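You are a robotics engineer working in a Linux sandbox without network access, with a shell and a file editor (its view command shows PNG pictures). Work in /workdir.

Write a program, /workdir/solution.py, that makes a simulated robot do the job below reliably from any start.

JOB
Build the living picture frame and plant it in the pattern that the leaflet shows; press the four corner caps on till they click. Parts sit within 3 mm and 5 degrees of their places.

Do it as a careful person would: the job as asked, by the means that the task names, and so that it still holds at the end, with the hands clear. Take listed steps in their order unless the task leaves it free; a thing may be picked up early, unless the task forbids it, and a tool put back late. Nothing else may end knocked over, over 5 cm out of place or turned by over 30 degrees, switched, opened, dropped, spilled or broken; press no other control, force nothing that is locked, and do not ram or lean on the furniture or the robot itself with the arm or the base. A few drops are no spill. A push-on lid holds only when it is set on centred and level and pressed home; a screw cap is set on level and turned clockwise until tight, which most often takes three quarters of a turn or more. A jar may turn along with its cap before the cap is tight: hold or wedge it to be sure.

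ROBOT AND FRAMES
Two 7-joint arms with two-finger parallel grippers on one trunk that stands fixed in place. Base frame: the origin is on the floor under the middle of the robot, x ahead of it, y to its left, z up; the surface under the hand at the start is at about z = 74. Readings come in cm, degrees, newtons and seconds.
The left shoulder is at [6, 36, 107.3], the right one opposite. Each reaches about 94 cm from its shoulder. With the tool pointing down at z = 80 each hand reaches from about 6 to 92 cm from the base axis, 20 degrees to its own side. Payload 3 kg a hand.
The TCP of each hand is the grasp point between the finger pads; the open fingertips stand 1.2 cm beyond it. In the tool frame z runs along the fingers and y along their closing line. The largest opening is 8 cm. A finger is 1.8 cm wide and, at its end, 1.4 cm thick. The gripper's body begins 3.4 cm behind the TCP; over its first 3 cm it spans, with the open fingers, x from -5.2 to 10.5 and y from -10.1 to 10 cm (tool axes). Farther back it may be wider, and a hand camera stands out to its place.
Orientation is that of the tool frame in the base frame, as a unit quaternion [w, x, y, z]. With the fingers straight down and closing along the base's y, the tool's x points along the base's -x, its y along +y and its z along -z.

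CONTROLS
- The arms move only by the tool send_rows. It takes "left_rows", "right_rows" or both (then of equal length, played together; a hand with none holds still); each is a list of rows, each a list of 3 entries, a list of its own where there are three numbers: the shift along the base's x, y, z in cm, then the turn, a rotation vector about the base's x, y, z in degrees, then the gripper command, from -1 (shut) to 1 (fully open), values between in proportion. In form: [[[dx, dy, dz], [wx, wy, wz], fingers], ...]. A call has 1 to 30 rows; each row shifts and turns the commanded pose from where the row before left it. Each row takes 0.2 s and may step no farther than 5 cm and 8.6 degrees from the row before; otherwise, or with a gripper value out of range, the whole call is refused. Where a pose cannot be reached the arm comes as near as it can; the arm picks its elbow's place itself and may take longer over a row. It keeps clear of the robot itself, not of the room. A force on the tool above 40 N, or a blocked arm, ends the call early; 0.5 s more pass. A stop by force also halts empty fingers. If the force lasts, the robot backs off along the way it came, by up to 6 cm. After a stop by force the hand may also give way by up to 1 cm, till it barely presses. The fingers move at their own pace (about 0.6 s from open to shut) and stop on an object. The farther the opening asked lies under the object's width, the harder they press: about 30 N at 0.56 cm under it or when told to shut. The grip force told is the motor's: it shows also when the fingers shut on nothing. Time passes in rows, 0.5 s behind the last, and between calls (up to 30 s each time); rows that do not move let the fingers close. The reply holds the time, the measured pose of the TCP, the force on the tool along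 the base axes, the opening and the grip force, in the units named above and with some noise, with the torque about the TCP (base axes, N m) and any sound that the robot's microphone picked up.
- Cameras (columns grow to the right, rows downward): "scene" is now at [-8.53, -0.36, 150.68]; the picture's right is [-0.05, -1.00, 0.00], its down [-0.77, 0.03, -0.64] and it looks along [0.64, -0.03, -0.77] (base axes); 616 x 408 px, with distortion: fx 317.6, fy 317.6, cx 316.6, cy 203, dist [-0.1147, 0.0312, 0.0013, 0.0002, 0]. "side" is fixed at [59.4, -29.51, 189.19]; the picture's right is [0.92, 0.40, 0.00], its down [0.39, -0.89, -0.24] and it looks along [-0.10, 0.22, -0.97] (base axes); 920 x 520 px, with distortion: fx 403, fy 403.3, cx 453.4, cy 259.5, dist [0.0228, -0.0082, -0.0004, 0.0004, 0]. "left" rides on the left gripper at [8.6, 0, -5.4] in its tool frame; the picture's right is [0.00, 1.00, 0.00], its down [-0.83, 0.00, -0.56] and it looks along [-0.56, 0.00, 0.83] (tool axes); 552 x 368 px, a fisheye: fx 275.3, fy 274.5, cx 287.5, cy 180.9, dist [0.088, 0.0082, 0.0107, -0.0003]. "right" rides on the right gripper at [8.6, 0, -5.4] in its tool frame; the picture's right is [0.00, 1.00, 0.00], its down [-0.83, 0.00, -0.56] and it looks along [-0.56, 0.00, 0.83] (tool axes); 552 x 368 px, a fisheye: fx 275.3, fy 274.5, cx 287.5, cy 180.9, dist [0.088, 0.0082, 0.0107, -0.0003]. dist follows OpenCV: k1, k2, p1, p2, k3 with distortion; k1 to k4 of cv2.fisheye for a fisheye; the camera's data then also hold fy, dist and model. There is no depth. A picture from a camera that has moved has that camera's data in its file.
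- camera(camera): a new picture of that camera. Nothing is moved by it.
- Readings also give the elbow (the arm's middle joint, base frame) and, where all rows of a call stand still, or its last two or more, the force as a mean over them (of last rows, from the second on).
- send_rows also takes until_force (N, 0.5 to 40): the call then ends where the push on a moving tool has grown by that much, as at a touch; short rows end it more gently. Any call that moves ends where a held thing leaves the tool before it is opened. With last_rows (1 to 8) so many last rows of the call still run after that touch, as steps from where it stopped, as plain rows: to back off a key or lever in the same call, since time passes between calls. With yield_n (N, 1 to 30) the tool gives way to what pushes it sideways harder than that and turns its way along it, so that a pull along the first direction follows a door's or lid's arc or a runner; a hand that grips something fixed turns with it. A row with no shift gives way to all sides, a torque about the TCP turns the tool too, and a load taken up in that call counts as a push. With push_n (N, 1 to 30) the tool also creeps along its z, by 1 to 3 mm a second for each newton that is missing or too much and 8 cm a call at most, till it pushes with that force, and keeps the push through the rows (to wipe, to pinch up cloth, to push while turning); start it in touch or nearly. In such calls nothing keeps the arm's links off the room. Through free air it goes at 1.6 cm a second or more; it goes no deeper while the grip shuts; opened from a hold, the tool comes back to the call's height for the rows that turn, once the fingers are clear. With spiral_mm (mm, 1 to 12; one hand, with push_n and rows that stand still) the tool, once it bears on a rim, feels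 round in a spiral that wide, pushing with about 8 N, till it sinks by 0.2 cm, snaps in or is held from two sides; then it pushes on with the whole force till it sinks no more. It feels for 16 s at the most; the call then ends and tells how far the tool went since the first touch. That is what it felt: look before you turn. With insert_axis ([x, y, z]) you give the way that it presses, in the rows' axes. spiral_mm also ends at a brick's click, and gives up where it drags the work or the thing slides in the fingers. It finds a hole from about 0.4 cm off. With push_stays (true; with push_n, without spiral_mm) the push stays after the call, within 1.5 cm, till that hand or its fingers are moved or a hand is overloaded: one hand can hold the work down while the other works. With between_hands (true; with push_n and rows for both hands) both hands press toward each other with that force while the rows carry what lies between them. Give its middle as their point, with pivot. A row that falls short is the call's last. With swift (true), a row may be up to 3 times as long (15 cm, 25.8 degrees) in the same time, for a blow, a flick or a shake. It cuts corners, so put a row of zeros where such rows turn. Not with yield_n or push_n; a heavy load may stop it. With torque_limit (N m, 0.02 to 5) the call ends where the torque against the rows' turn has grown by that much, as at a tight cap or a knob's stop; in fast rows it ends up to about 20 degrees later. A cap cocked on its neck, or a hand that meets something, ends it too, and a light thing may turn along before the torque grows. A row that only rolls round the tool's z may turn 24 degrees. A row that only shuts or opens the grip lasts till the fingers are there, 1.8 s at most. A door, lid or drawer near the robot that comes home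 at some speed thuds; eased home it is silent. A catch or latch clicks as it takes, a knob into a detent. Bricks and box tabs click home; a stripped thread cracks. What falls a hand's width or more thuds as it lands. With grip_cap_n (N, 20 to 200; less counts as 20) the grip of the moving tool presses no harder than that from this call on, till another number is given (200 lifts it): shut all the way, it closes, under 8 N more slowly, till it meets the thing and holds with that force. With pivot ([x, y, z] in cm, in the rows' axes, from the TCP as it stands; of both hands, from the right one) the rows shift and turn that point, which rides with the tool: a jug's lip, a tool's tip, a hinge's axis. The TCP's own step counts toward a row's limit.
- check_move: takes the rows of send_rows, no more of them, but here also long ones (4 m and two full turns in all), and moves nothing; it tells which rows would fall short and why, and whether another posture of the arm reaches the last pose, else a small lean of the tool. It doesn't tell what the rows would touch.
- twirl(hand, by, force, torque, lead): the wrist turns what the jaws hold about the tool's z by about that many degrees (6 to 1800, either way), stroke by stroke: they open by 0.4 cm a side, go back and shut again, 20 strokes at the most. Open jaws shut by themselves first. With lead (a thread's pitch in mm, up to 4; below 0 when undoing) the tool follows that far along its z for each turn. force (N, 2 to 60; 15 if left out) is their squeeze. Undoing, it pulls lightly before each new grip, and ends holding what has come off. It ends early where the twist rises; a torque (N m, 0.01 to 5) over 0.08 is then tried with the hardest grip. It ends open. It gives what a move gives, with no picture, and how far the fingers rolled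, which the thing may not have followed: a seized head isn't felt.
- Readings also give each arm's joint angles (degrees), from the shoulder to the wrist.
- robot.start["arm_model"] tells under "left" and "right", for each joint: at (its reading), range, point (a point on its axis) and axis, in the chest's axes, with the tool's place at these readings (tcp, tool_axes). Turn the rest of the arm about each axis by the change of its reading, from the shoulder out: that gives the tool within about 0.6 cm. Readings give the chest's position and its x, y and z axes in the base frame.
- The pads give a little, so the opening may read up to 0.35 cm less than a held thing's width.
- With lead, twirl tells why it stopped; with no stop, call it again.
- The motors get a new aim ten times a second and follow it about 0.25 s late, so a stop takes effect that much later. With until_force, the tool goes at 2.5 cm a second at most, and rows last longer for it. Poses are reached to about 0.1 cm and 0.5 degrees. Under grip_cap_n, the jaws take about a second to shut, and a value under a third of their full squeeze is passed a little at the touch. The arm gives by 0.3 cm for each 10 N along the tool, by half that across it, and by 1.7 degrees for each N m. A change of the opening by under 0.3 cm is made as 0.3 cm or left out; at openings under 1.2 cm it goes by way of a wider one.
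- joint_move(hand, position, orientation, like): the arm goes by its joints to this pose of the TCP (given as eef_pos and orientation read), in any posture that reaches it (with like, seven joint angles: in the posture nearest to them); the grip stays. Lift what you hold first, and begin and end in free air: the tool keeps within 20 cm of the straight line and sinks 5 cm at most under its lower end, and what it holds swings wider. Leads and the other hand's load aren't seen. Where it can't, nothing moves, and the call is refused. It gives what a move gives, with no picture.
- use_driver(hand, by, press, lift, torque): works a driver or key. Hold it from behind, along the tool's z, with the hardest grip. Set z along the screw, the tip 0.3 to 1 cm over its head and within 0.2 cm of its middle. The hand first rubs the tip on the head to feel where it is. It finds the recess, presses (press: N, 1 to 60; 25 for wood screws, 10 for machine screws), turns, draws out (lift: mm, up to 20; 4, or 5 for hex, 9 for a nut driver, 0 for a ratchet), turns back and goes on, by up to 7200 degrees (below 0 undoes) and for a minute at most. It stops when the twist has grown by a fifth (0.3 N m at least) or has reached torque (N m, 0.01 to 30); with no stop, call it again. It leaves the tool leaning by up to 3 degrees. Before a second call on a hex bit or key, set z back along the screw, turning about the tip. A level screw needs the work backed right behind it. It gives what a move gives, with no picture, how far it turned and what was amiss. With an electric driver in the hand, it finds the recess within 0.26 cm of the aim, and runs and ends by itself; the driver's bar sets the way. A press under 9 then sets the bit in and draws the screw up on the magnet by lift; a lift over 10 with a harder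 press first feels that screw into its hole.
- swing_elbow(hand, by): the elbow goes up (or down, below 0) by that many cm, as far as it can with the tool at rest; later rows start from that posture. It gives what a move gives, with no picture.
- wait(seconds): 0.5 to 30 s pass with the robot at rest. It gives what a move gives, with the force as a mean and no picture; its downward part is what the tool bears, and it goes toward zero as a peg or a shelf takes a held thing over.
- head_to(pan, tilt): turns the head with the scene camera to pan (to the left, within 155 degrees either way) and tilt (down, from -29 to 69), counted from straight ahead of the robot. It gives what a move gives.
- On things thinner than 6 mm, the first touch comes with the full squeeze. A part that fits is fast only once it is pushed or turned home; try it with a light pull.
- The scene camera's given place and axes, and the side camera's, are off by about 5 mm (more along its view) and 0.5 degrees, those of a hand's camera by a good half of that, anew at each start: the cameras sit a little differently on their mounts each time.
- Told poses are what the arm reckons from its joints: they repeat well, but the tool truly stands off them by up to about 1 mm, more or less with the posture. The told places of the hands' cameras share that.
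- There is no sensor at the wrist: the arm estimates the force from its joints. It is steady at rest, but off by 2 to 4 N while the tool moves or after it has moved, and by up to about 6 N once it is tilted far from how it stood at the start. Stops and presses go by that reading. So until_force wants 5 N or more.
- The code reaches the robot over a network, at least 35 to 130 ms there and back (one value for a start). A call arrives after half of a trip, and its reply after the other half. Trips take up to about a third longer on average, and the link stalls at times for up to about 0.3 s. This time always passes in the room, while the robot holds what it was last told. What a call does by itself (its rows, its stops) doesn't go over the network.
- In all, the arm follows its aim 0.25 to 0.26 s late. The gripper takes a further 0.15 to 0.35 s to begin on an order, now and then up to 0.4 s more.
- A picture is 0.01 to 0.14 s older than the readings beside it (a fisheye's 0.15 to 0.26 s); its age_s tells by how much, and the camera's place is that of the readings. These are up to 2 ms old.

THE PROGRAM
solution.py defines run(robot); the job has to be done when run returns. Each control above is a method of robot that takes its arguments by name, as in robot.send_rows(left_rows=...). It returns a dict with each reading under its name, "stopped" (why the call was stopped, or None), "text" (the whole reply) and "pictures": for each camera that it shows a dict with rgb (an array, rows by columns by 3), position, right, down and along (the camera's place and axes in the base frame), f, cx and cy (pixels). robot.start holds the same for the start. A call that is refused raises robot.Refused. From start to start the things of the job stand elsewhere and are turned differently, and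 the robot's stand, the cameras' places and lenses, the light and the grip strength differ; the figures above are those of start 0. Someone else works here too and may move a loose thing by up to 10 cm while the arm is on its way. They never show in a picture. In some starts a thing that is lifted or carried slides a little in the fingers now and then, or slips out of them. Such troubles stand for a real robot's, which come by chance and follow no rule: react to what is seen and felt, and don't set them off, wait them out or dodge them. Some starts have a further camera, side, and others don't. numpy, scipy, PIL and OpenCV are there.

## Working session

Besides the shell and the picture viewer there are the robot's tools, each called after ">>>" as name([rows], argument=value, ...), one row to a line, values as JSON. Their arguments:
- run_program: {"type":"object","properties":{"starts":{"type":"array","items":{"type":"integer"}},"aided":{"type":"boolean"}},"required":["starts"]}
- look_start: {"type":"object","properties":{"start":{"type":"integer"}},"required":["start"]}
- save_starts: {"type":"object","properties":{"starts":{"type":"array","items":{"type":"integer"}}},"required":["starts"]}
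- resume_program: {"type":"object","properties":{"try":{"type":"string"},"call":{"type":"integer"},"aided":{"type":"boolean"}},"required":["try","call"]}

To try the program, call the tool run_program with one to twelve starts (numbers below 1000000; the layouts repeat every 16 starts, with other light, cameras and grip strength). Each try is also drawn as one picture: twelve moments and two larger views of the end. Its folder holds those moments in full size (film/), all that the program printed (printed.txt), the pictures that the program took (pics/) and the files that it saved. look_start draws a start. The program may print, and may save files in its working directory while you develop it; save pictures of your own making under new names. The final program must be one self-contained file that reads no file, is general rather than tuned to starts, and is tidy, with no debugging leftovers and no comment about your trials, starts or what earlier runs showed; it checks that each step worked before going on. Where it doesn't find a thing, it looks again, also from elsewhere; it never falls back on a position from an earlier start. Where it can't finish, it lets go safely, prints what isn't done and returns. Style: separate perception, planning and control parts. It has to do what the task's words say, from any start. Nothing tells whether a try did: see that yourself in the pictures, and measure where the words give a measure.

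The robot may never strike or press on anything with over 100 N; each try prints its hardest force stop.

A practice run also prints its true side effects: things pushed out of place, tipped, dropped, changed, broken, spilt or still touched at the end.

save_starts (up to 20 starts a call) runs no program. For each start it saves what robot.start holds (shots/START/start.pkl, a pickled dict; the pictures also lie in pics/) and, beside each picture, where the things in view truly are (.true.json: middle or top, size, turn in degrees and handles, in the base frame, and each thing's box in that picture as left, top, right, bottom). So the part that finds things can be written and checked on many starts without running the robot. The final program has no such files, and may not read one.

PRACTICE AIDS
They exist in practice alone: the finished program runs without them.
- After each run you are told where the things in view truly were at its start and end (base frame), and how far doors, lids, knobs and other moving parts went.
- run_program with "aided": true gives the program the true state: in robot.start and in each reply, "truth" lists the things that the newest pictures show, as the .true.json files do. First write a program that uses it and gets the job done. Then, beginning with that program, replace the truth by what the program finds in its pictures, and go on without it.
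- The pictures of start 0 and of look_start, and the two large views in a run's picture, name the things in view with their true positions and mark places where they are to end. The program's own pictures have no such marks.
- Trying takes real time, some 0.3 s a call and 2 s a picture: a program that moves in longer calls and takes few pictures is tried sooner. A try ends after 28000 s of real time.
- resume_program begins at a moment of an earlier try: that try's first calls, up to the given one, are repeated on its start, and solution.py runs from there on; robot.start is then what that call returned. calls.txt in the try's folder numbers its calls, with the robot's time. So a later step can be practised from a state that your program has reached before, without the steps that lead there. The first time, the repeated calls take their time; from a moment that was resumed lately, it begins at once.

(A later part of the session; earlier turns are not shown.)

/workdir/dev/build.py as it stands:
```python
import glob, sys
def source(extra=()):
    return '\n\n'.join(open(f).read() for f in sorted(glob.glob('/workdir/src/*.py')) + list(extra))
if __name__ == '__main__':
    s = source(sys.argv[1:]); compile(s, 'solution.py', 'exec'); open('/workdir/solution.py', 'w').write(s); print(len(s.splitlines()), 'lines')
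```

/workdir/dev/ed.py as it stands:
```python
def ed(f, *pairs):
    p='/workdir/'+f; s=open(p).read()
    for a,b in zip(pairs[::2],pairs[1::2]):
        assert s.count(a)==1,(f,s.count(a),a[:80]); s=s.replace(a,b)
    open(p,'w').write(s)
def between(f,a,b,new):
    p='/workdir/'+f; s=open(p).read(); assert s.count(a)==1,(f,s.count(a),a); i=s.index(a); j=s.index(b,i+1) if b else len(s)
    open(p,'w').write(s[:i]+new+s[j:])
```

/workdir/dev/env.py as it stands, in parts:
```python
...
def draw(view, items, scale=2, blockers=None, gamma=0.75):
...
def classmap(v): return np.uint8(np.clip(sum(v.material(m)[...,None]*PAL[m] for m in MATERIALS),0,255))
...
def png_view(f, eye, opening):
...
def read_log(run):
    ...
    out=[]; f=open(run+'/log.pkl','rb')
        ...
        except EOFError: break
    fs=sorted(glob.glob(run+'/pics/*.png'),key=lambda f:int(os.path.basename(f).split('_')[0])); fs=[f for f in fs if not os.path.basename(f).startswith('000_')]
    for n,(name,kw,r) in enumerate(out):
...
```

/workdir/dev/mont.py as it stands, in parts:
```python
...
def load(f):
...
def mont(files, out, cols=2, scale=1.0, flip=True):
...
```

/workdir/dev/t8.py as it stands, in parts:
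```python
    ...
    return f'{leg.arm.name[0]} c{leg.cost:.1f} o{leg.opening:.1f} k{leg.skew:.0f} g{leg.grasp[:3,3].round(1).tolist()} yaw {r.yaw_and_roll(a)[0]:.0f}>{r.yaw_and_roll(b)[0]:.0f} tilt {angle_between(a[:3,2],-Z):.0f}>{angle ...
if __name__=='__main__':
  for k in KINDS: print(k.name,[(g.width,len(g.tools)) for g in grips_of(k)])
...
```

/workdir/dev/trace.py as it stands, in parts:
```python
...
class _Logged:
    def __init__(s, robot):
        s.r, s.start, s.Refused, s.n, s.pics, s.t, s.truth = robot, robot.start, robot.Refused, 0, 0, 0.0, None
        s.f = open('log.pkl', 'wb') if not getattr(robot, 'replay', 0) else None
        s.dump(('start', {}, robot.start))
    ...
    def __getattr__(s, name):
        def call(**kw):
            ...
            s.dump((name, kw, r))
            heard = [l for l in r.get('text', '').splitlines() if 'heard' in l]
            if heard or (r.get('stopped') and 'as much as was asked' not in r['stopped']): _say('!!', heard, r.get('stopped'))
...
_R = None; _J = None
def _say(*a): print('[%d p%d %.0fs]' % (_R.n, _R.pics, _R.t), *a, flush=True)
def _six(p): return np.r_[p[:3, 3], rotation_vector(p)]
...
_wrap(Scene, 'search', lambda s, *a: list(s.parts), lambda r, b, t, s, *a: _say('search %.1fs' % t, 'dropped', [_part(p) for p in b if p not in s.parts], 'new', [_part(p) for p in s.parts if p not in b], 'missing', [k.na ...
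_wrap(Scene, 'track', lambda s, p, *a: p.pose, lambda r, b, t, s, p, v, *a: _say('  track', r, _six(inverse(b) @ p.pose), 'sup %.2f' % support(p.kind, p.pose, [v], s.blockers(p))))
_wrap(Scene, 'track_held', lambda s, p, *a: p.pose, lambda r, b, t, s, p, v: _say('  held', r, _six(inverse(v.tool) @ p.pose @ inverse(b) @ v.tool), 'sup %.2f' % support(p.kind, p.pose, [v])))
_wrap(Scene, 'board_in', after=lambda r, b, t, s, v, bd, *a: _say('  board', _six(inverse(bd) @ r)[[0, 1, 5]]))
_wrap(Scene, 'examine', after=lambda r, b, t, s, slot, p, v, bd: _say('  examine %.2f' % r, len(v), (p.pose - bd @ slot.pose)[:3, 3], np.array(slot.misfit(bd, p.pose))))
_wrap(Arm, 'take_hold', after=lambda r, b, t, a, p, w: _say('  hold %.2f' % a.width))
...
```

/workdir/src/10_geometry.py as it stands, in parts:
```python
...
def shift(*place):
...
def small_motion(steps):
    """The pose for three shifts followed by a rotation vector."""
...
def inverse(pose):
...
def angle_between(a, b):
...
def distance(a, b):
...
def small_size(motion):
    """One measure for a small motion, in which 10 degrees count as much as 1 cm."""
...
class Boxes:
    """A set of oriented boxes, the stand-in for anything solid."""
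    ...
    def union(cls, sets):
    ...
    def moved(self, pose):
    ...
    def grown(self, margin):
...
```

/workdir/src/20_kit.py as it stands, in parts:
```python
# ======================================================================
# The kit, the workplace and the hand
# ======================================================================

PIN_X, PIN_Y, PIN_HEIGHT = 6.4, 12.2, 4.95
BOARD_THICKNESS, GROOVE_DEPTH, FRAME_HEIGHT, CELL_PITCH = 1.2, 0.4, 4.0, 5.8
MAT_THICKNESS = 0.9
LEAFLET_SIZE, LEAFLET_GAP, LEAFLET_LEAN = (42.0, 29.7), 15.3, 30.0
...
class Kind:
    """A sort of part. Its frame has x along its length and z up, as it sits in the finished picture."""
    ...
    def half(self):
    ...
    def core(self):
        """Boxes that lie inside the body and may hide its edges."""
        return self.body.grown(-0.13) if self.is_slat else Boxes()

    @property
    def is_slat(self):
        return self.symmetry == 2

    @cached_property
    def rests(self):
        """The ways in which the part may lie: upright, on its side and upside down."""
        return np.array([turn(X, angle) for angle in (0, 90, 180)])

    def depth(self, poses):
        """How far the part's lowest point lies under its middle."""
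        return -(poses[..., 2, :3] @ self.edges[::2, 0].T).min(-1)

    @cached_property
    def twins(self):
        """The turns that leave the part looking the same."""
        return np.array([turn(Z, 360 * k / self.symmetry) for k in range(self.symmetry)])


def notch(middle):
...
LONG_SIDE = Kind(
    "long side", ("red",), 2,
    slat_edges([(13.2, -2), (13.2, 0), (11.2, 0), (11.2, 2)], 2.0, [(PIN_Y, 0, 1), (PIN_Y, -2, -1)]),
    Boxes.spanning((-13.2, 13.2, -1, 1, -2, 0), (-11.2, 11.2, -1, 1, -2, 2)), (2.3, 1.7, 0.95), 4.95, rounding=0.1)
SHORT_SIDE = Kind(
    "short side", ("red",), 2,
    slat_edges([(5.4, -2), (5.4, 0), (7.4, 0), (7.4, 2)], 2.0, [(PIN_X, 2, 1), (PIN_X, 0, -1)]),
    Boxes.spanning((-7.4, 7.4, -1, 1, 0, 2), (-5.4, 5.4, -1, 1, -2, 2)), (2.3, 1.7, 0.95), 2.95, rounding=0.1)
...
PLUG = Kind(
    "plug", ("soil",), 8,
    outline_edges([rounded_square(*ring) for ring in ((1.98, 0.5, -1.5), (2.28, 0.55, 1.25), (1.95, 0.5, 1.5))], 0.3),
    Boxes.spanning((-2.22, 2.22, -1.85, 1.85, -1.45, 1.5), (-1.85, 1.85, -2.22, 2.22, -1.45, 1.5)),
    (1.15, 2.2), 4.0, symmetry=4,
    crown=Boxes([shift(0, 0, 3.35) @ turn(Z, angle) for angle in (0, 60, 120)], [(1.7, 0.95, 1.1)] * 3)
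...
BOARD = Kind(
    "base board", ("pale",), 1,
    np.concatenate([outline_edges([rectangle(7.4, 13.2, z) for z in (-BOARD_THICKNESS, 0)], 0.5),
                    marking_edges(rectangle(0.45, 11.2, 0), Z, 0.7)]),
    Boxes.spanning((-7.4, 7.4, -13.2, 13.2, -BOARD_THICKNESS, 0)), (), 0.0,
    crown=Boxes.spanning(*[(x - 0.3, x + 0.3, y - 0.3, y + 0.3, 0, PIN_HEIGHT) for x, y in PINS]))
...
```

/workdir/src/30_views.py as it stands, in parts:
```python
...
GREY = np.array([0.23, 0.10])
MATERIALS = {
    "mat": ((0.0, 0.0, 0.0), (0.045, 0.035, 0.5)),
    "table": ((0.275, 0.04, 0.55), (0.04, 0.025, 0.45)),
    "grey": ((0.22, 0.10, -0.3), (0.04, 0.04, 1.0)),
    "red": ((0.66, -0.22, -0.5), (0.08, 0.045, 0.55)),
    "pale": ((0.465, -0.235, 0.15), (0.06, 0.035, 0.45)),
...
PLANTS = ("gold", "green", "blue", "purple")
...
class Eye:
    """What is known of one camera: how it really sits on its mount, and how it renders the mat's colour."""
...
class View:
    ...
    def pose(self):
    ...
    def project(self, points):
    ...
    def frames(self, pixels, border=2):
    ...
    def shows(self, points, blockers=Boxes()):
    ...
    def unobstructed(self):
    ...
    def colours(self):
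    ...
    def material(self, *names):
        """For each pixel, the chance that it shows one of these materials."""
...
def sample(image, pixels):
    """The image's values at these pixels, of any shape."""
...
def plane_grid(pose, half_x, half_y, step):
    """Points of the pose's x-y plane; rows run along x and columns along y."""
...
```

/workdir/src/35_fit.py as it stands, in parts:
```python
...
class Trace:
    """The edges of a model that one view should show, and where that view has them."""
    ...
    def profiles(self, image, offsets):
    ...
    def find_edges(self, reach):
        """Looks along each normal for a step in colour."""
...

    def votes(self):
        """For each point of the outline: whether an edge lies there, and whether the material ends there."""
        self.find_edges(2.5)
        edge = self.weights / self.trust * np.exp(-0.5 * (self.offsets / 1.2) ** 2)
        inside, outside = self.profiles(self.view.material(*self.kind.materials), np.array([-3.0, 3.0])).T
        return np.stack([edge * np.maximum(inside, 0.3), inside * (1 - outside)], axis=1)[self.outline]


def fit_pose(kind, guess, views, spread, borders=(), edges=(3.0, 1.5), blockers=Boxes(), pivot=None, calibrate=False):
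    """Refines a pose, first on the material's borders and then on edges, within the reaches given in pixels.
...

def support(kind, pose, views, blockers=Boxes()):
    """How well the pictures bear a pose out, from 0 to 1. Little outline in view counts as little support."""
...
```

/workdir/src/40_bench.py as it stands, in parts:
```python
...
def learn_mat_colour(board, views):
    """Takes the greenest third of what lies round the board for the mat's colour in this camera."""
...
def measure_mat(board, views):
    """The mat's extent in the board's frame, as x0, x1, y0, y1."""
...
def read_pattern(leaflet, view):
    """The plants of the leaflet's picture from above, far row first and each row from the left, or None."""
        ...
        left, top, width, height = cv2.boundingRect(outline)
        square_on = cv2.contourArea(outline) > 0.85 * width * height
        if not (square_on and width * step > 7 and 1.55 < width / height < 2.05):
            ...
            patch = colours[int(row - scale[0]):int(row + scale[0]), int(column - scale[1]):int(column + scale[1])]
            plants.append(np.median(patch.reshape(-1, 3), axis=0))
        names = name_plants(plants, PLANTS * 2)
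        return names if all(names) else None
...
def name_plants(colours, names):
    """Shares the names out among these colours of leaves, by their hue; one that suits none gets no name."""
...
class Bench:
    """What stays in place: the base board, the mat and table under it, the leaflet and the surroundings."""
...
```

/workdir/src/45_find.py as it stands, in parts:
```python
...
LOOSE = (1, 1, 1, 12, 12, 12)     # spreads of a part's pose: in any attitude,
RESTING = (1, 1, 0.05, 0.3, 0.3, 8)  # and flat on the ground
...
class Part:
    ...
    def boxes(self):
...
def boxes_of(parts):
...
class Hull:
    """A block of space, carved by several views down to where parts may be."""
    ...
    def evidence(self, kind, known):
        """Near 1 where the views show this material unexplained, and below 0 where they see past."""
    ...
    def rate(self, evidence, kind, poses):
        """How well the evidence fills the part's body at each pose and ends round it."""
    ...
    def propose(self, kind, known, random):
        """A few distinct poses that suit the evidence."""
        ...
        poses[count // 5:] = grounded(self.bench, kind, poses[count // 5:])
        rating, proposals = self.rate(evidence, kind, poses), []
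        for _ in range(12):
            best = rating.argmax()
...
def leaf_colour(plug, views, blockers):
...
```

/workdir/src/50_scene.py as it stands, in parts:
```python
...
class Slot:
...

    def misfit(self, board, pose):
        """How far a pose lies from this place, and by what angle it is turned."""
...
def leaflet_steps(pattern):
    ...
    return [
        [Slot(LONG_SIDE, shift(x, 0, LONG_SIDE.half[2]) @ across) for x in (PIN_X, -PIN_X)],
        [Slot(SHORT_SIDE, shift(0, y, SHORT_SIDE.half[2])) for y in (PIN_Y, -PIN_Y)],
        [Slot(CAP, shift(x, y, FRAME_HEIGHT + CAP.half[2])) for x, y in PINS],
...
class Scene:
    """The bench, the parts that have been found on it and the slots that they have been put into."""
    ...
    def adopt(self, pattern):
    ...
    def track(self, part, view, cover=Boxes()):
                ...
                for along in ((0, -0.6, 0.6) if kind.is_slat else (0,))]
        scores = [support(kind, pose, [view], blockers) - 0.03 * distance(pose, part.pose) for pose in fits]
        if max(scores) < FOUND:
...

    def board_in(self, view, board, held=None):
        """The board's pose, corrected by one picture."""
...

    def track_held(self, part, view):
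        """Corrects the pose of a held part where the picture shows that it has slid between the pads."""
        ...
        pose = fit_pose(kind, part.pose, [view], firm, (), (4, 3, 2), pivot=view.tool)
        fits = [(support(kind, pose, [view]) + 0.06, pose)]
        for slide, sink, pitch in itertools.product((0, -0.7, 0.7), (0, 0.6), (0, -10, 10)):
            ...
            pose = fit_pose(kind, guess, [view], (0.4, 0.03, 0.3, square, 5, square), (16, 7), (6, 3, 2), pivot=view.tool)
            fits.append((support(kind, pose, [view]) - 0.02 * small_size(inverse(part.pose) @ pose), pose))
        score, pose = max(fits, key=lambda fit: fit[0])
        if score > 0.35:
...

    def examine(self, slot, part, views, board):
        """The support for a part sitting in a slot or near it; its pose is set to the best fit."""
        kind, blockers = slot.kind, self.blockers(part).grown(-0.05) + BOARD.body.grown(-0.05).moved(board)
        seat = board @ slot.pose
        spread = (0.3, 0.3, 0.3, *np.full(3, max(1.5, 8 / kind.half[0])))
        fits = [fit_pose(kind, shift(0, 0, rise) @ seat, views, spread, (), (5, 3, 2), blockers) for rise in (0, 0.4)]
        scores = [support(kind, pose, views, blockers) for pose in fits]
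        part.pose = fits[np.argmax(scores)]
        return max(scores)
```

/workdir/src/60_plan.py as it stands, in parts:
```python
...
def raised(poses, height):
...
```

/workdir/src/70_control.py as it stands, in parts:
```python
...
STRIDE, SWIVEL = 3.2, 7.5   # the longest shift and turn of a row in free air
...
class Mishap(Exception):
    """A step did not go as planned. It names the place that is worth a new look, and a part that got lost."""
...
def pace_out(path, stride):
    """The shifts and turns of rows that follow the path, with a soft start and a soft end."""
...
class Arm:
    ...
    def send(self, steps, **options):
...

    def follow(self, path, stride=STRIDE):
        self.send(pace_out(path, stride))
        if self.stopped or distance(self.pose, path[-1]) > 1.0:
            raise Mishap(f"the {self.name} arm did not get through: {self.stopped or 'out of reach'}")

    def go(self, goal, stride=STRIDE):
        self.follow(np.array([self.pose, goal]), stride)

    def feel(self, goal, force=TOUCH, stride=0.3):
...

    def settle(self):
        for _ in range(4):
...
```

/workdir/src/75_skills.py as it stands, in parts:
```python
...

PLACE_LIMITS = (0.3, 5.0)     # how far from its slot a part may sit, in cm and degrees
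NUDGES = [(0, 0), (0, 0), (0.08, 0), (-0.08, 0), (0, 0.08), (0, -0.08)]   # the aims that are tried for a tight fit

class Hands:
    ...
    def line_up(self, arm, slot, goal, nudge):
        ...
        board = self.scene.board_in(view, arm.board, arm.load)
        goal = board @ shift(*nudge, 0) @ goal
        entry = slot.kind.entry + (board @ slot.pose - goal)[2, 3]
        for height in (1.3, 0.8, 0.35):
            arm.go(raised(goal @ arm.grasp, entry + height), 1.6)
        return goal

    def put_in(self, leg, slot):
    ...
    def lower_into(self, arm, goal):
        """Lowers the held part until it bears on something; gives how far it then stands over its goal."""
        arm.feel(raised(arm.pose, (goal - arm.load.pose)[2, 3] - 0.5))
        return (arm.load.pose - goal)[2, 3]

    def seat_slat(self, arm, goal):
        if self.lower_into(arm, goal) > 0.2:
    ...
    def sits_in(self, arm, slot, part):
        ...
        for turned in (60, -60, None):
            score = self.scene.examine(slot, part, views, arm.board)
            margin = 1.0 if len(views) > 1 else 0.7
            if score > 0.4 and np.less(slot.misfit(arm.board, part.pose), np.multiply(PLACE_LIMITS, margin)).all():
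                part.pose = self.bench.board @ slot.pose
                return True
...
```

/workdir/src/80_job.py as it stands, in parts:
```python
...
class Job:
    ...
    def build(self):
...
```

View /workdir/pics/a.png

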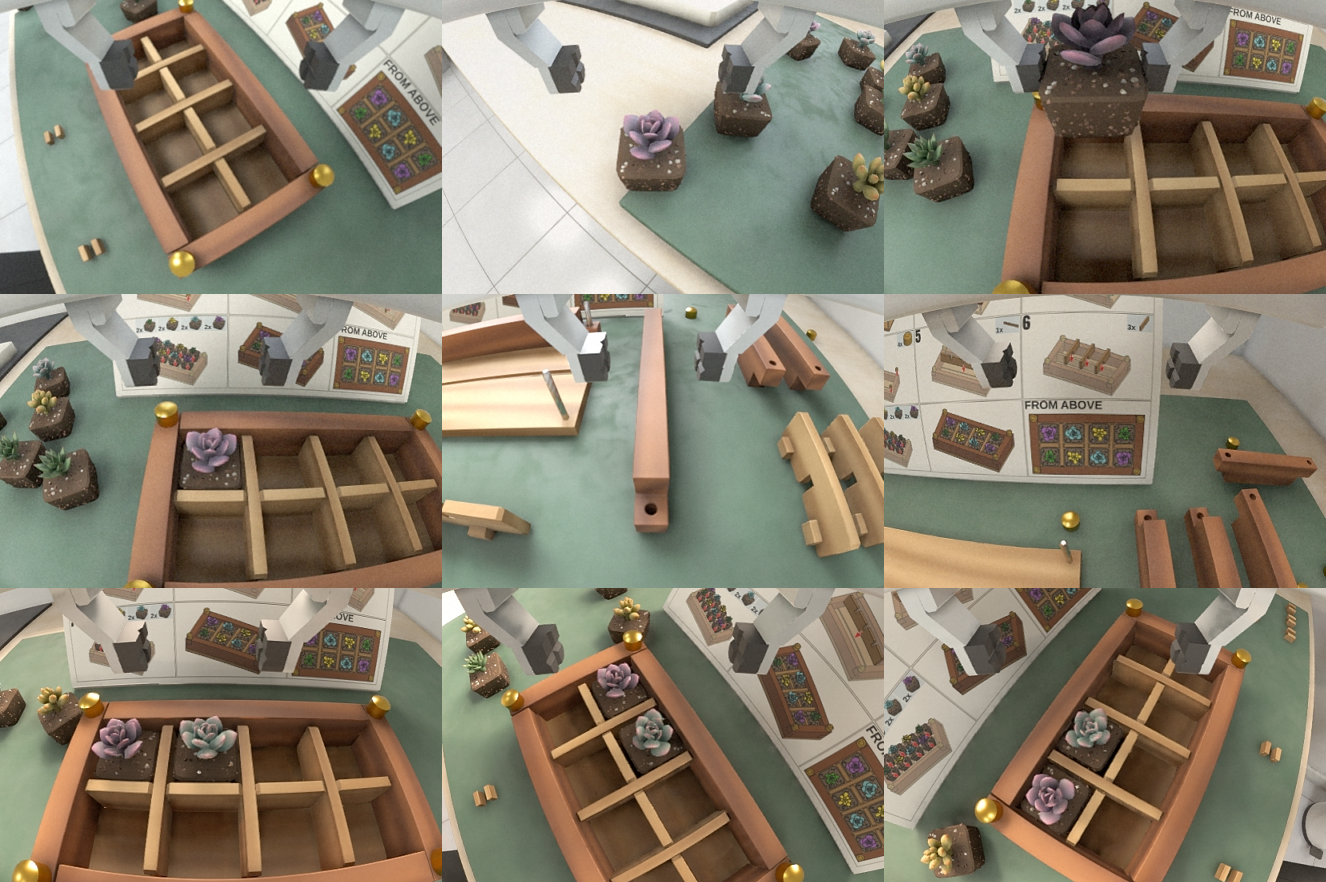

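```bash
cd /workdir; cat > dev/c2.py <<'E'
from env import *
import re
def load_run(run):
    fs=sorted(glob.glob(run+'/pics/*.png'),key=lambda f:int(os.path.basename(f).split('_')[0])); fs=[f for f in fs if not os.path.basename(f).startswith('000_')]
    cal=[np.array(re.sub(r'[\[\]]',' ',l.split('cal')[1]).split(),float) for l in open(run+'/printed.txt') if ' cal ' in l]
    eyes={}; Bs={}
    for h,c,i in (('left',cal[1],0),('right',cal[3],10)):
        e=eyes[h]=Eye(); e.correction=small_motion(c[6:12]); Bs[h]=small_motion(c[:6]); learn_mat_colour(Bs[h],[png_view(f,e,8) for f in fs[i:i+4]])
    return fs,eyes,Bs
def board_colour(B,V):
    pts=plane_grid(B,6,11,.7).reshape(-1,3)
    return np.concatenate([sample(v.colours(),v.project(pts[v.shows(pts)])) for v in V])
if __name__=='__main__':
    for s in (0,1,4,7,8,10):
        fs,eyes,Bs=load_run(f'runs/010_start{s}')
        for h,i in (('left',0),('right',10)):
            c=board_colour(Bs[h],[png_view(f,eyes[h],8) for f in fs[i:i+4]]); print(s,h,eyes[h].mat_colour,np.median(c,0),np.percentile(c[:,0],[25,75]))
        if s==10: a=png_view(fs[20],eyes['right'],8); b=png_view(fs[16],eyes['right'],8)
        if s==7: d=png_view(fs[40],eyes['right'],4.2); e=png_view(fs[25],eyes['right'],4.2)
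    mont([classmap(v) for v in (a,b,d)]+[draw(v,[],1) for v in (a,b,d)],'pics/a.png',3,.8,True)
E
python3 dev/c2.py; grep -n -B3 -A3 "row 17" runs/010_start4/printed.txt | cut -c1-220 | head -9
```

```text
0 left [-0.12 -0.26  4.41] [ 0.45 -0.21  0.38] [0.43 0.48]
0 right [-0.35 -0.11  4.42] [ 0.47 -0.21  0.4 ] [0.44 0.49]
1 left [-0.21 -0.16  4.3 ] [ 0.48 -0.22  0.38] [0.45 0.5 ]
1 right [-0.12 -0.21  4.14] [ 0.47 -0.21  0.48] [0.44 0.49]
4 left [-0.18 -0.23  4.36] [ 0.48 -0.23  0.31] [0.46 0.51]
4 right [-0.23 -0.2   4.36] [ 0.48 -0.23  0.37] [0.46 0.51]
7 left [-0.22 -0.13  4.81] [ 0.42 -0.17  0.36] [0.38 0.45]
7 right [-0.21 -0.17  4.76] [ 0.44 -0.2   0.38] [0.41 0.47]
8 left [-0.22 -0.19  4.45] [ 0.48 -0.22  0.3 ] [0.45 0.5 ]
8 right [-0.24 -0.16  4.64] [ 0.47 -0.22  0.3 ] [0.45 0.49]
10 left [-0.18 -0.19  4.66] [ 0.44 -0.2   0.4 ] [0.42 0.46]
10 right [-0.15 -0.23  4.64] [ 0.44 -0.2   0.37] [0.42 0.46]
137-[428 p69 607s]   held None [-0.    0.01 -0.02  0.02 -0.24  0.02] sup 0.46
138-[433 p70 612s]   examine 0.68 1 [-0.02  0.05  0.16] [0.17 0.39]
139-[433 p70 612s] PLAN 0.2s purple plug [72.9, 48.2, 76.4] t0 -> purple plug at x 2.9, y 8.7 of the board l c1.0 o6.8 k0 g[0.0, -0.0, 1.6] yaw 17>-0 tilt 0>0
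140:[434 p70 617s] !! [] stopped in row 17 (right hand): the arm was blocked; the commanded pose is now the measured one
141:Mishap: the right arm did not get through: stopped in row 17 (right hand): the arm was blocked; the commanded pose is now the measured one.
142-[436 p70 619s] PLAN 0.2s purple plug [72.9, 48.2, 76.4] t0 -> purple plug at x 2.9, y 8.7 of the board l c1.0 o6.8 k0 g[0.0, -0.0, 1.6] yaw 17>-0 tilt 0>0
143-[439 p71 624s]   track True [ 0.    0.    0.02  0.   -0.    0.07] sup 0.90
144-[444 p71 632s]   hold 4.49
```

View /workdir/pics/a.png

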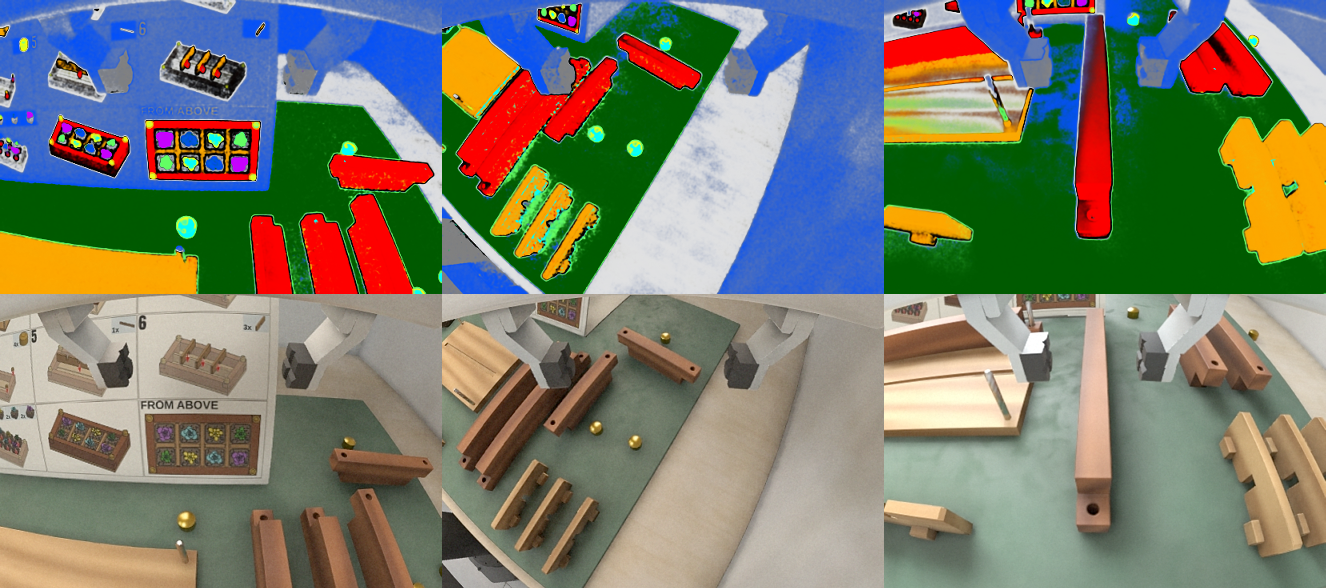

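```bash
cd /workdir; cat > dev/c3.py <<'E'
from c2 import *
fs,eyes,Bs=load_run('runs/010_start10'); ims=[]
for i in (20,21,22,23):
    view=png_view(fs[i],eyes['right'],8); leaflet=Bench(Bs['right']).leaflet; step=.06
    grid = plane_grid(leaflet, LEAFLET_SIZE[1] / 2 + 2, LEAFLET_SIZE[0] / 2 + 2, step)[::-1, ::-1]
    pixels = view.project(grid)
    seen = view.frames(pixels) & (sample(view.unobstructed.astype(np.float32), pixels) > 0.5)
    wood = np.uint8(seen & (sample(view.material("red"), pixels) > 0.4))
    outlines, _ = cv2.findContours(cv2.morphologyEx(wood, cv2.MORPH_CLOSE, np.ones((13, 13))),cv2.RETR_EXTERNAL, cv2.CHAIN_APPROX_SIMPLE)
    for o in sorted(outlines,key=cv2.contourArea,reverse=True)[:2]:
        l,t,w,h=cv2.boundingRect(o); print(i,l,t,w,h,w/h,cv2.contourArea(o)/w/h)
    ims.append(sample(view.rgb,pixels)[:,:,::-1].copy())
mont(ims[:2],'pics/a.png',2,.7,False)
fs,eyes,Bs=load_run('runs/010_start7'); v=png_view(fs[40],eyes['right'],4.2)
p=fit_pose(LONG_SIDE,shift(65,-29,76.9),[v],RESTING,(),(4,3,2)); t=Trace(LONG_SIDE,p,v,Boxes()); print(six(p),t.votes().mean(0),(t.weights/t.trust*np.exp(-.5*(t.offsets/1.2)**2))[t.outline].mean())
E
python3 dev/c3.py
```

```text
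20 504 390 204 113 1.8053097345132743 0.9443432240152697
20 296 386 171 99 1.7272727272727273 0.614300903774588
21 504 391 203 112 1.8125 0.2790288529204785
21 298 387 169 96 1.7604166666666667 0.2504930966469428
22 508 395 201 110 1.8272727272727274 0.261216644052465
22 302 391 123 95 1.2947368421052632 0.2280701754385965
23 300 389 177 105 1.6857142857142857 0.6238902340597255
23 513 394 202 112 1.8035714285714286 0.28321693776520507
[ 65.08 -29.    76.89  -0.    -0.1    0.15] [0.5  0.46] 0.9522508137604504
```

View /workdir/pics/a.png

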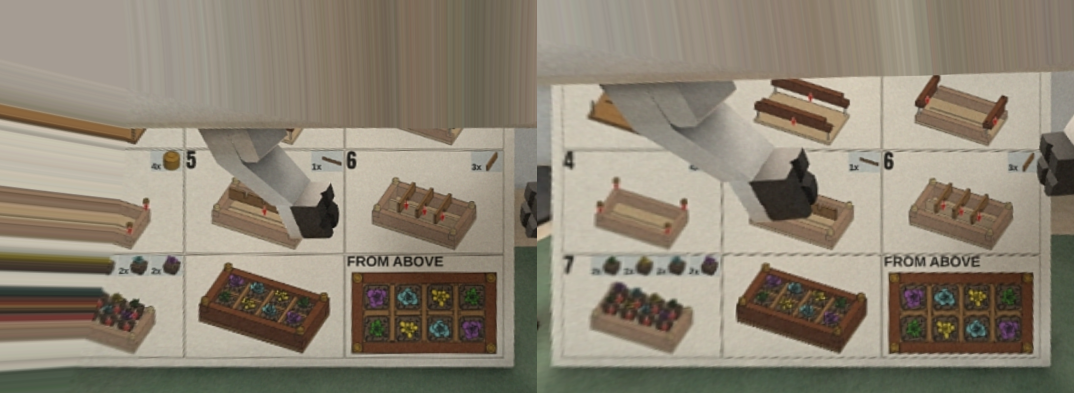

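```bash
cd /workdir; python3 - <<'E'
import sys; sys.path.insert(0,'dev')
from ed import *
# ---- leaflet
ed('src/40_bench.py','square_on = cv2.contourArea(outline) > 0.85 * width * height','square_on = cv2.contourArea(cv2.convexHull(outline)) > 0.88 * width * height',
'''            plants.append(np.median(patch.reshape(-1, 3), axis=0))
''','''            plants.append(np.median(patch[patch[..., 2] >= np.percentile(patch[..., 2], 60)], axis=0))
''')
# ---- support
between('src/35_fit.py','    def votes(self):','def fit_pose(','''    def votes(self):
        """For each point of the outline: whether an edge lies there, and the material's share in- and outside."""
        self.find_edges(2.5)
        edge = self.weights / self.trust * np.exp(-0.5 * (self.offsets / 1.2) ** 2)
        return np.c_[edge, self.profiles(self.view.material(*self.kind.materials), np.array([-3.0, 3.0]))][self.outline]


''')
between('src/35_fit.py','def support(',None,'''def support(kind, pose, views, blockers=Boxes(), expected=False):
    """How well the pictures bear a pose out, from 0 to 1. Little outline in view counts as little support.

    For a part that is expected there, edges count for more than colours, which glare and its neighbours blur.
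    """
    edge, inside, outside = np.concatenate([Trace(kind, pose, view, blockers).votes() for view in views]).T
    votes = edge * (0.7 + 0.3 * inside) if expected else (edge * np.maximum(inside, 0.3) + inside * (1 - outside)) / 2
    return float(votes.sum() / max(len(votes), 15))
''')
ed('src/50_scene.py','scores = [support(kind, pose, [view], blockers) - 0.03','scores = [support(kind, pose, [view], blockers, expected=True) - 0.03',
'fits = [(support(kind, pose, [view]) + 0.06, pose)]','fits = [(support(kind, pose, [view], expected=True) + 0.08, pose)]',
'''            fits.append((support(kind, pose, [view]) - 0.02 * small_size(inverse(part.pose) @ pose), pose))
''','''            slid = small_size(inverse(part.pose) @ pose)
            fits.append((support(kind, pose, [view], expected=True) - 0.02 * slid, pose))
''',
'shift(x, 0, LONG_SIDE.half[2]) @ across) for x in (PIN_X, -PIN_X)]','shift(side * (PIN_X + PLAY), 0, LONG_SIDE.half[2]) @ across) for side in (1, -1)]',
'shift(0, y, SHORT_SIDE.half[2])) for y in (PIN_Y, -PIN_Y)]','shift(0, side * (PIN_Y + PLAY), SHORT_SIDE.half[2])) for side in (1, -1)]',
'''# ======================================================================


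@dataclass(eq=False)
class Slot''','''# ======================================================================

PLAY = 0.06   # the sides are set this far outwards on their pins, which leaves room for what goes between them


@dataclass(eq=False)
class Slot''')
between('src/50_scene.py','    def board_in(','    def track_held(','''    @property
    def assembly(self):
        """The board with the slats that sit on it, as one model."""
        built = [(BOARD, np.eye(4))] + [(slot.kind, slot.pose) for slot in self.slots if slot.part and slot.kind.is_slat]
        edges = np.concatenate([kind.edges @ pose[:3, :3].T + np.outer((1, 0, 0, 0), pose[:3, 3]) for kind, pose in built])
        body = Boxes.union(kind.body.moved(pose) for kind, pose in built)
        return Kind("frame", ("pale", "red") if len(built) > 1 else ("pale",), 1, edges, body, (), 0.0, crown=BOARD.crown)

    def board_in(self, view, board, held):
        """The board's pose as one picture has it; None where the board is not about there."""
        model = self.assembly
        others = [part for part in self.parts if part in self.loose or not part.kind.is_slat]
        blockers = boxes_of(others).grown(0.25) + held.boxes.grown(0.6)
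        fits = [fit_pose(model, board, [view], (0.06, 0.06, 0.01, 0.02, 0.02, 0.12), (), (4, 3, 2), blockers),
                fit_pose(model, board, [view], (0.4, 0.4, 0.01, 0.02, 0.02, 1.5), (), (9, 6, 4, 3, 2), blockers)]
        scores = np.array([support(model, pose, [view], blockers, expected=True) for pose in fits]) + (0.08, 0)
        return fits[scores.argmax()] if scores.max() > 0.4 else None

''')
between('src/50_scene.py','    def examine(',None,'''    def examine(self, slot, part, views, board):
        """Whether the pictures show the part sitting in the slot; its pose is set to their best fit."""
        kind, blockers = slot.kind, self.blockers(part).grown(-0.05) + BOARD.body.grown(-0.05).moved(board)
        seat = board @ slot.pose
        spread = (0.3, 0.3, 0.3, *np.full(3, max(1.5, 8 / kind.half[0])))
        guesses = [(0.0, (0.12, 0.12, 0.03, 0.5, 0.5, 2), 0.12)] + [(rise, spread, 0.0) for rise in slot.catches]
        fits = [fit_pose(kind, shift(0, 0, rise) @ seat, views, spread, (), (5, 3, 2), blockers)
                for rise, spread, _ in guesses]
        scores = [support(kind, pose, views, blockers, expected=True) + guess[2] for pose, guess in zip(fits, guesses)]
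        part.pose = fits[np.argmax(scores)]
        if kind is PLUG:
            leaves = leaf_colour(Part(PLUG, seat), views, Boxes())
            return name_plants([leaves], PLANTS) == [slot.plant] and slot.misfit(board, part.pose)[0] < 0.9
        return max(scores) > 0.5 and bool(np.less(slot.misfit(board, part.pose), PLACE_LIMITS).all())
''')
ed('src/50_scene.py','''    def misfit(self''','''    @property
    def catches(self):
        """The heights over the seat at which the part might have stuck."""
        return (1.2, 2.2) if self.kind is PLUG else (0.0, 0.4, 0.9)

    def misfit(self''','PLAY = 0.06 ','PLACE_LIMITS = (0.3, 5.0)   # how far from its slot a part may sit, in cm and degrees\nPLAY = 0.06 ')
ed('src/20_kit.py','return self.body.grown(-0.13) if self.is_slat else Boxes()','return self.body.grown(-0.13) if self.is_slat else Boxes()')
# ---- control
between('src/70_control.py','    def follow(','    def go(','''    def follow(self, path, stride=STRIDE):
        self.send(pace_out(path, stride))
        if not self.stopped and distance(self.pose, path[-1]) > 0.4:
            self.send(pace_out(np.array([self.pose, path[-1]]), stride))
        if self.stopped or distance(self.pose, path[-1]) > 1.0:
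            raise Mishap(f"the {self.name} arm did not get through: {self.stopped or 'it fell short'}")

''')
ed('src/75_skills.py','PLACE_LIMITS = (0.3, 5.0)     # how far from its slot a part may sit, in cm and degrees\n','',
'''        goal = board @ shift(*nudge, 0) @ goal
''','''        if board is None:
            raise Mishap("the board is not where it was")
        goal = board @ shift(*nudge, 0) @ goal
''',
'''        for height in (1.3, 0.8, 0.35):
            arm.go(raised(goal @ arm.grasp, entry + height), 1.6)
''','''        for height in (1.3, 0.8, 0.35):
            if arm.feel(raised(goal @ arm.grasp, entry + height), stride=0.5):
                raise Mishap(f"something is in the way of the {slot}", goal[:3, 3])
''',
'''        arm.feel(raised(arm.pose, (goal - arm.load.pose)[2, 3] - 0.5))
        return''','''        arm.feel(raised(arm.pose, (goal - arm.load.pose)[2, 3] - 0.5))
        if (arm.load.pose - goal)[2, 3] > 0.3:
            arm.feel_for_way(2.5)
        return''',
'''            score = self.scene.examine(slot, part, views, arm.board)
            margin = 1.0 if len(views) > 1 else 0.7
            if score > 0.4 and np.less(slot.misfit(arm.board, part.pose), np.multiply(PLACE_LIMITS, margin)).all():
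''','''            if self.scene.examine(slot, part, views, arm.board):
''')
ed('src/70_control.py','''    def settle(self):''','''    def feel_for_way(self, radius_mm):
        """Bears down lightly and feels round in a small spiral until what the hand holds sinks in."""
        self.send(np.zeros((4, 6)), push_n=10, spiral_mm=radius_mm, insert_axis=[0, 0, -1])

    def settle(self):''')
# ---- tracer
ed('dev/trace.py',"if not getattr(robot, 'replay', 0) else None","if 'REPLAY' not in globals() else None",
"def _say(*a): print('[%d p%d %.0fs]' % (_R.n, _R.pics, _R.t), *a, flush=True)","""import builtins as _b, sys as _sys
_out = open('trace.txt', 'w') if 'REPLAY' not in globals() else _sys.stdout
def _say(*a): _b.print('[%d p%d %.0fs]' % (_R.n, _R.pics, _R.t), *a, file=_out, flush=True)
def print(*a):
    _say(*a)
    if not str(a[0]).startswith('Mishap'): _b.print(str(a[0])[:110])""",
"            heard = [","            if 'spiral_mm' in kw: _say('  spiral', r.get('stopped'), [l for l in r['text'].splitlines() if not l.startswith(('left_', 'right_', 'chest', 'head', 'time'))])\n            heard = [",
"_say('  board', _six(inverse(bd) @ r)[[0, 1, 5]]))","_say('  board', None if r is None else _six(inverse(bd) @ r)[[0, 1, 5]], '%.2f' % support(s.assembly, bd if r is None else r, [v], a[0].boxes.grown(.6), True)))",
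"'  examine %.2f' % r, len(v),","'  examine', r, len(v),",
"support(p.kind, p.pose, [v], s.blockers(p))","support(p.kind, p.pose, [v], s.blockers(p), True)","support(p.kind, p.pose, [v])","support(p.kind, p.pose, [v], expected=True)","_say('  held', r, _six","_say('  held', _six")
E
sed -i 's/return self.body.grown(-0.13) if self.is_slat else Boxes()/return self.body.grown(-0.13) if self.is_slat else Boxes()/' src/20_kit.py
cat > dev/c4.py <<'E'
from c2 import *
import env
_np=name_plants
def spy(c,n):
    r=_np(c,n); hues=np.array([MATERIALS[x][0][:2] for x in 'purple blue gold green green gold blue purple'.split()])-GREY
    print('  ',angle_between(np.array(c)[:,:2]-GREY,hues).round(),np.linalg.norm(np.array(c)[:,:2]-GREY,axis=1)); return r
env.name_plants=spy
for s in (0,1,7,10):
    fs,eyes,Bs=load_run(f'runs/010_start{s}')
    for i in (20,21,22,23)[:4 if s==10 else 1]: print(s,read_pattern(Bench(Bs['right']).leaflet,png_view(fs[i],eyes['right'],8)))
import tracemalloc
fs,eyes,Bs=load_run('runs/010_start0'); B=Bs['right']; sc=Scene(Bench(B)); sc.adopt(PLANTS*2); sc.bench.mat=(-21,34.5,-45,45)
V=[png_view(f,eyes['right'],8) for f in fs[10:20]]
tracemalloc.start(); m=measure_mat(B,V); print(tracemalloc.get_traced_memory()); tracemalloc.reset_peak()
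h=Hull(sc.bench,V,B[:2,3]+(-25,-59),B[:2,3]+(33,15)); print(tracemalloc.get_traced_memory()); tracemalloc.reset_peak()
e=h.evidence(LONG_SIDE,[]); print(tracemalloc.get_traced_memory()); tracemalloc.reset_peak()
h.propose(LONG_SIDE,[],np.random.default_rng(0)); print(tracemalloc.get_traced_memory()); tracemalloc.reset_peak()
E
python3 dev/c4.py
```

```text
   [ 9.  9.  8.  0.  0.  9.  8. 10.] [0.68 0.4  0.86 0.83 0.79 0.8  0.41 0.66]
0 ['purple', 'blue', 'gold', 'green', 'green', 'gold', 'blue', 'purple']
   [10.  6.  8.  3.  1.  9.  5. 10.] [0.68 0.4  0.83 0.83 0.77 0.81 0.41 0.69]
1 ['purple', 'blue', 'gold', 'green', 'green', 'gold', 'blue', 'purple']
   [ 3. 17.  7.  6.  6.  7. 16.  5.] [0.63 0.35 0.89 0.82 0.76 0.87 0.35 0.62]
7 ['purple', 'blue', 'gold', 'green', 'green', 'gold', 'blue', 'purple']
   [10.  9.  9.  3.  0. 10.  8. 10.] [0.67 0.41 0.84 0.83 0.8  0.78 0.43 0.65]
10 ['purple', 'blue', 'gold', 'green', 'green', 'gold', 'blue', 'purple']
   [11.  9. 10.  3.  1. 11.  8. 11.] [0.65 0.4  0.8  0.77 0.72 0.75 0.41 0.62]
10 ['purple', 'blue', 'gold', 'green', 'green', 'gold', 'blue', 'purple']
   [ 9. 10.  8.  4.  3.  9.  8.  9.] [0.6  0.36 0.7  0.56 0.63 0.64 0.35 0.53]
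10 ['purple', 'blue', 'gold', 'green', 'green', 'gold', 'blue', 'purple']
   [ 6. 12.  8.  6.  7.  8. 11.  6.] [0.62 0.34 0.75 0.66 0.7  0.78 0.34 0.56]
10 ['purple', 'blue', 'gold', 'green', 'green', 'gold', 'blue', 'purple']
(24405466, 63516406)
(65692309, 69316676)
(68591462, 75200312)
(68601304, 257299560)
```

```bash
cd /workdir; python3 - <<'E'
import sys; sys.path.insert(0,'dev')
from ed import *
ed('src/45_find.py','        rating, proposals = self.rate(evidence, kind, poses), []\n','''        rating = np.concatenate([self.rate(evidence, kind, block) for block in np.array_split(poses, count // 1000)])
        proposals = []
''')
E
python3 dev/build.py dev/trace.py; rm -rf runs/003* runs/004* runs/005* runs/006*
```

```text
2053 lines
```

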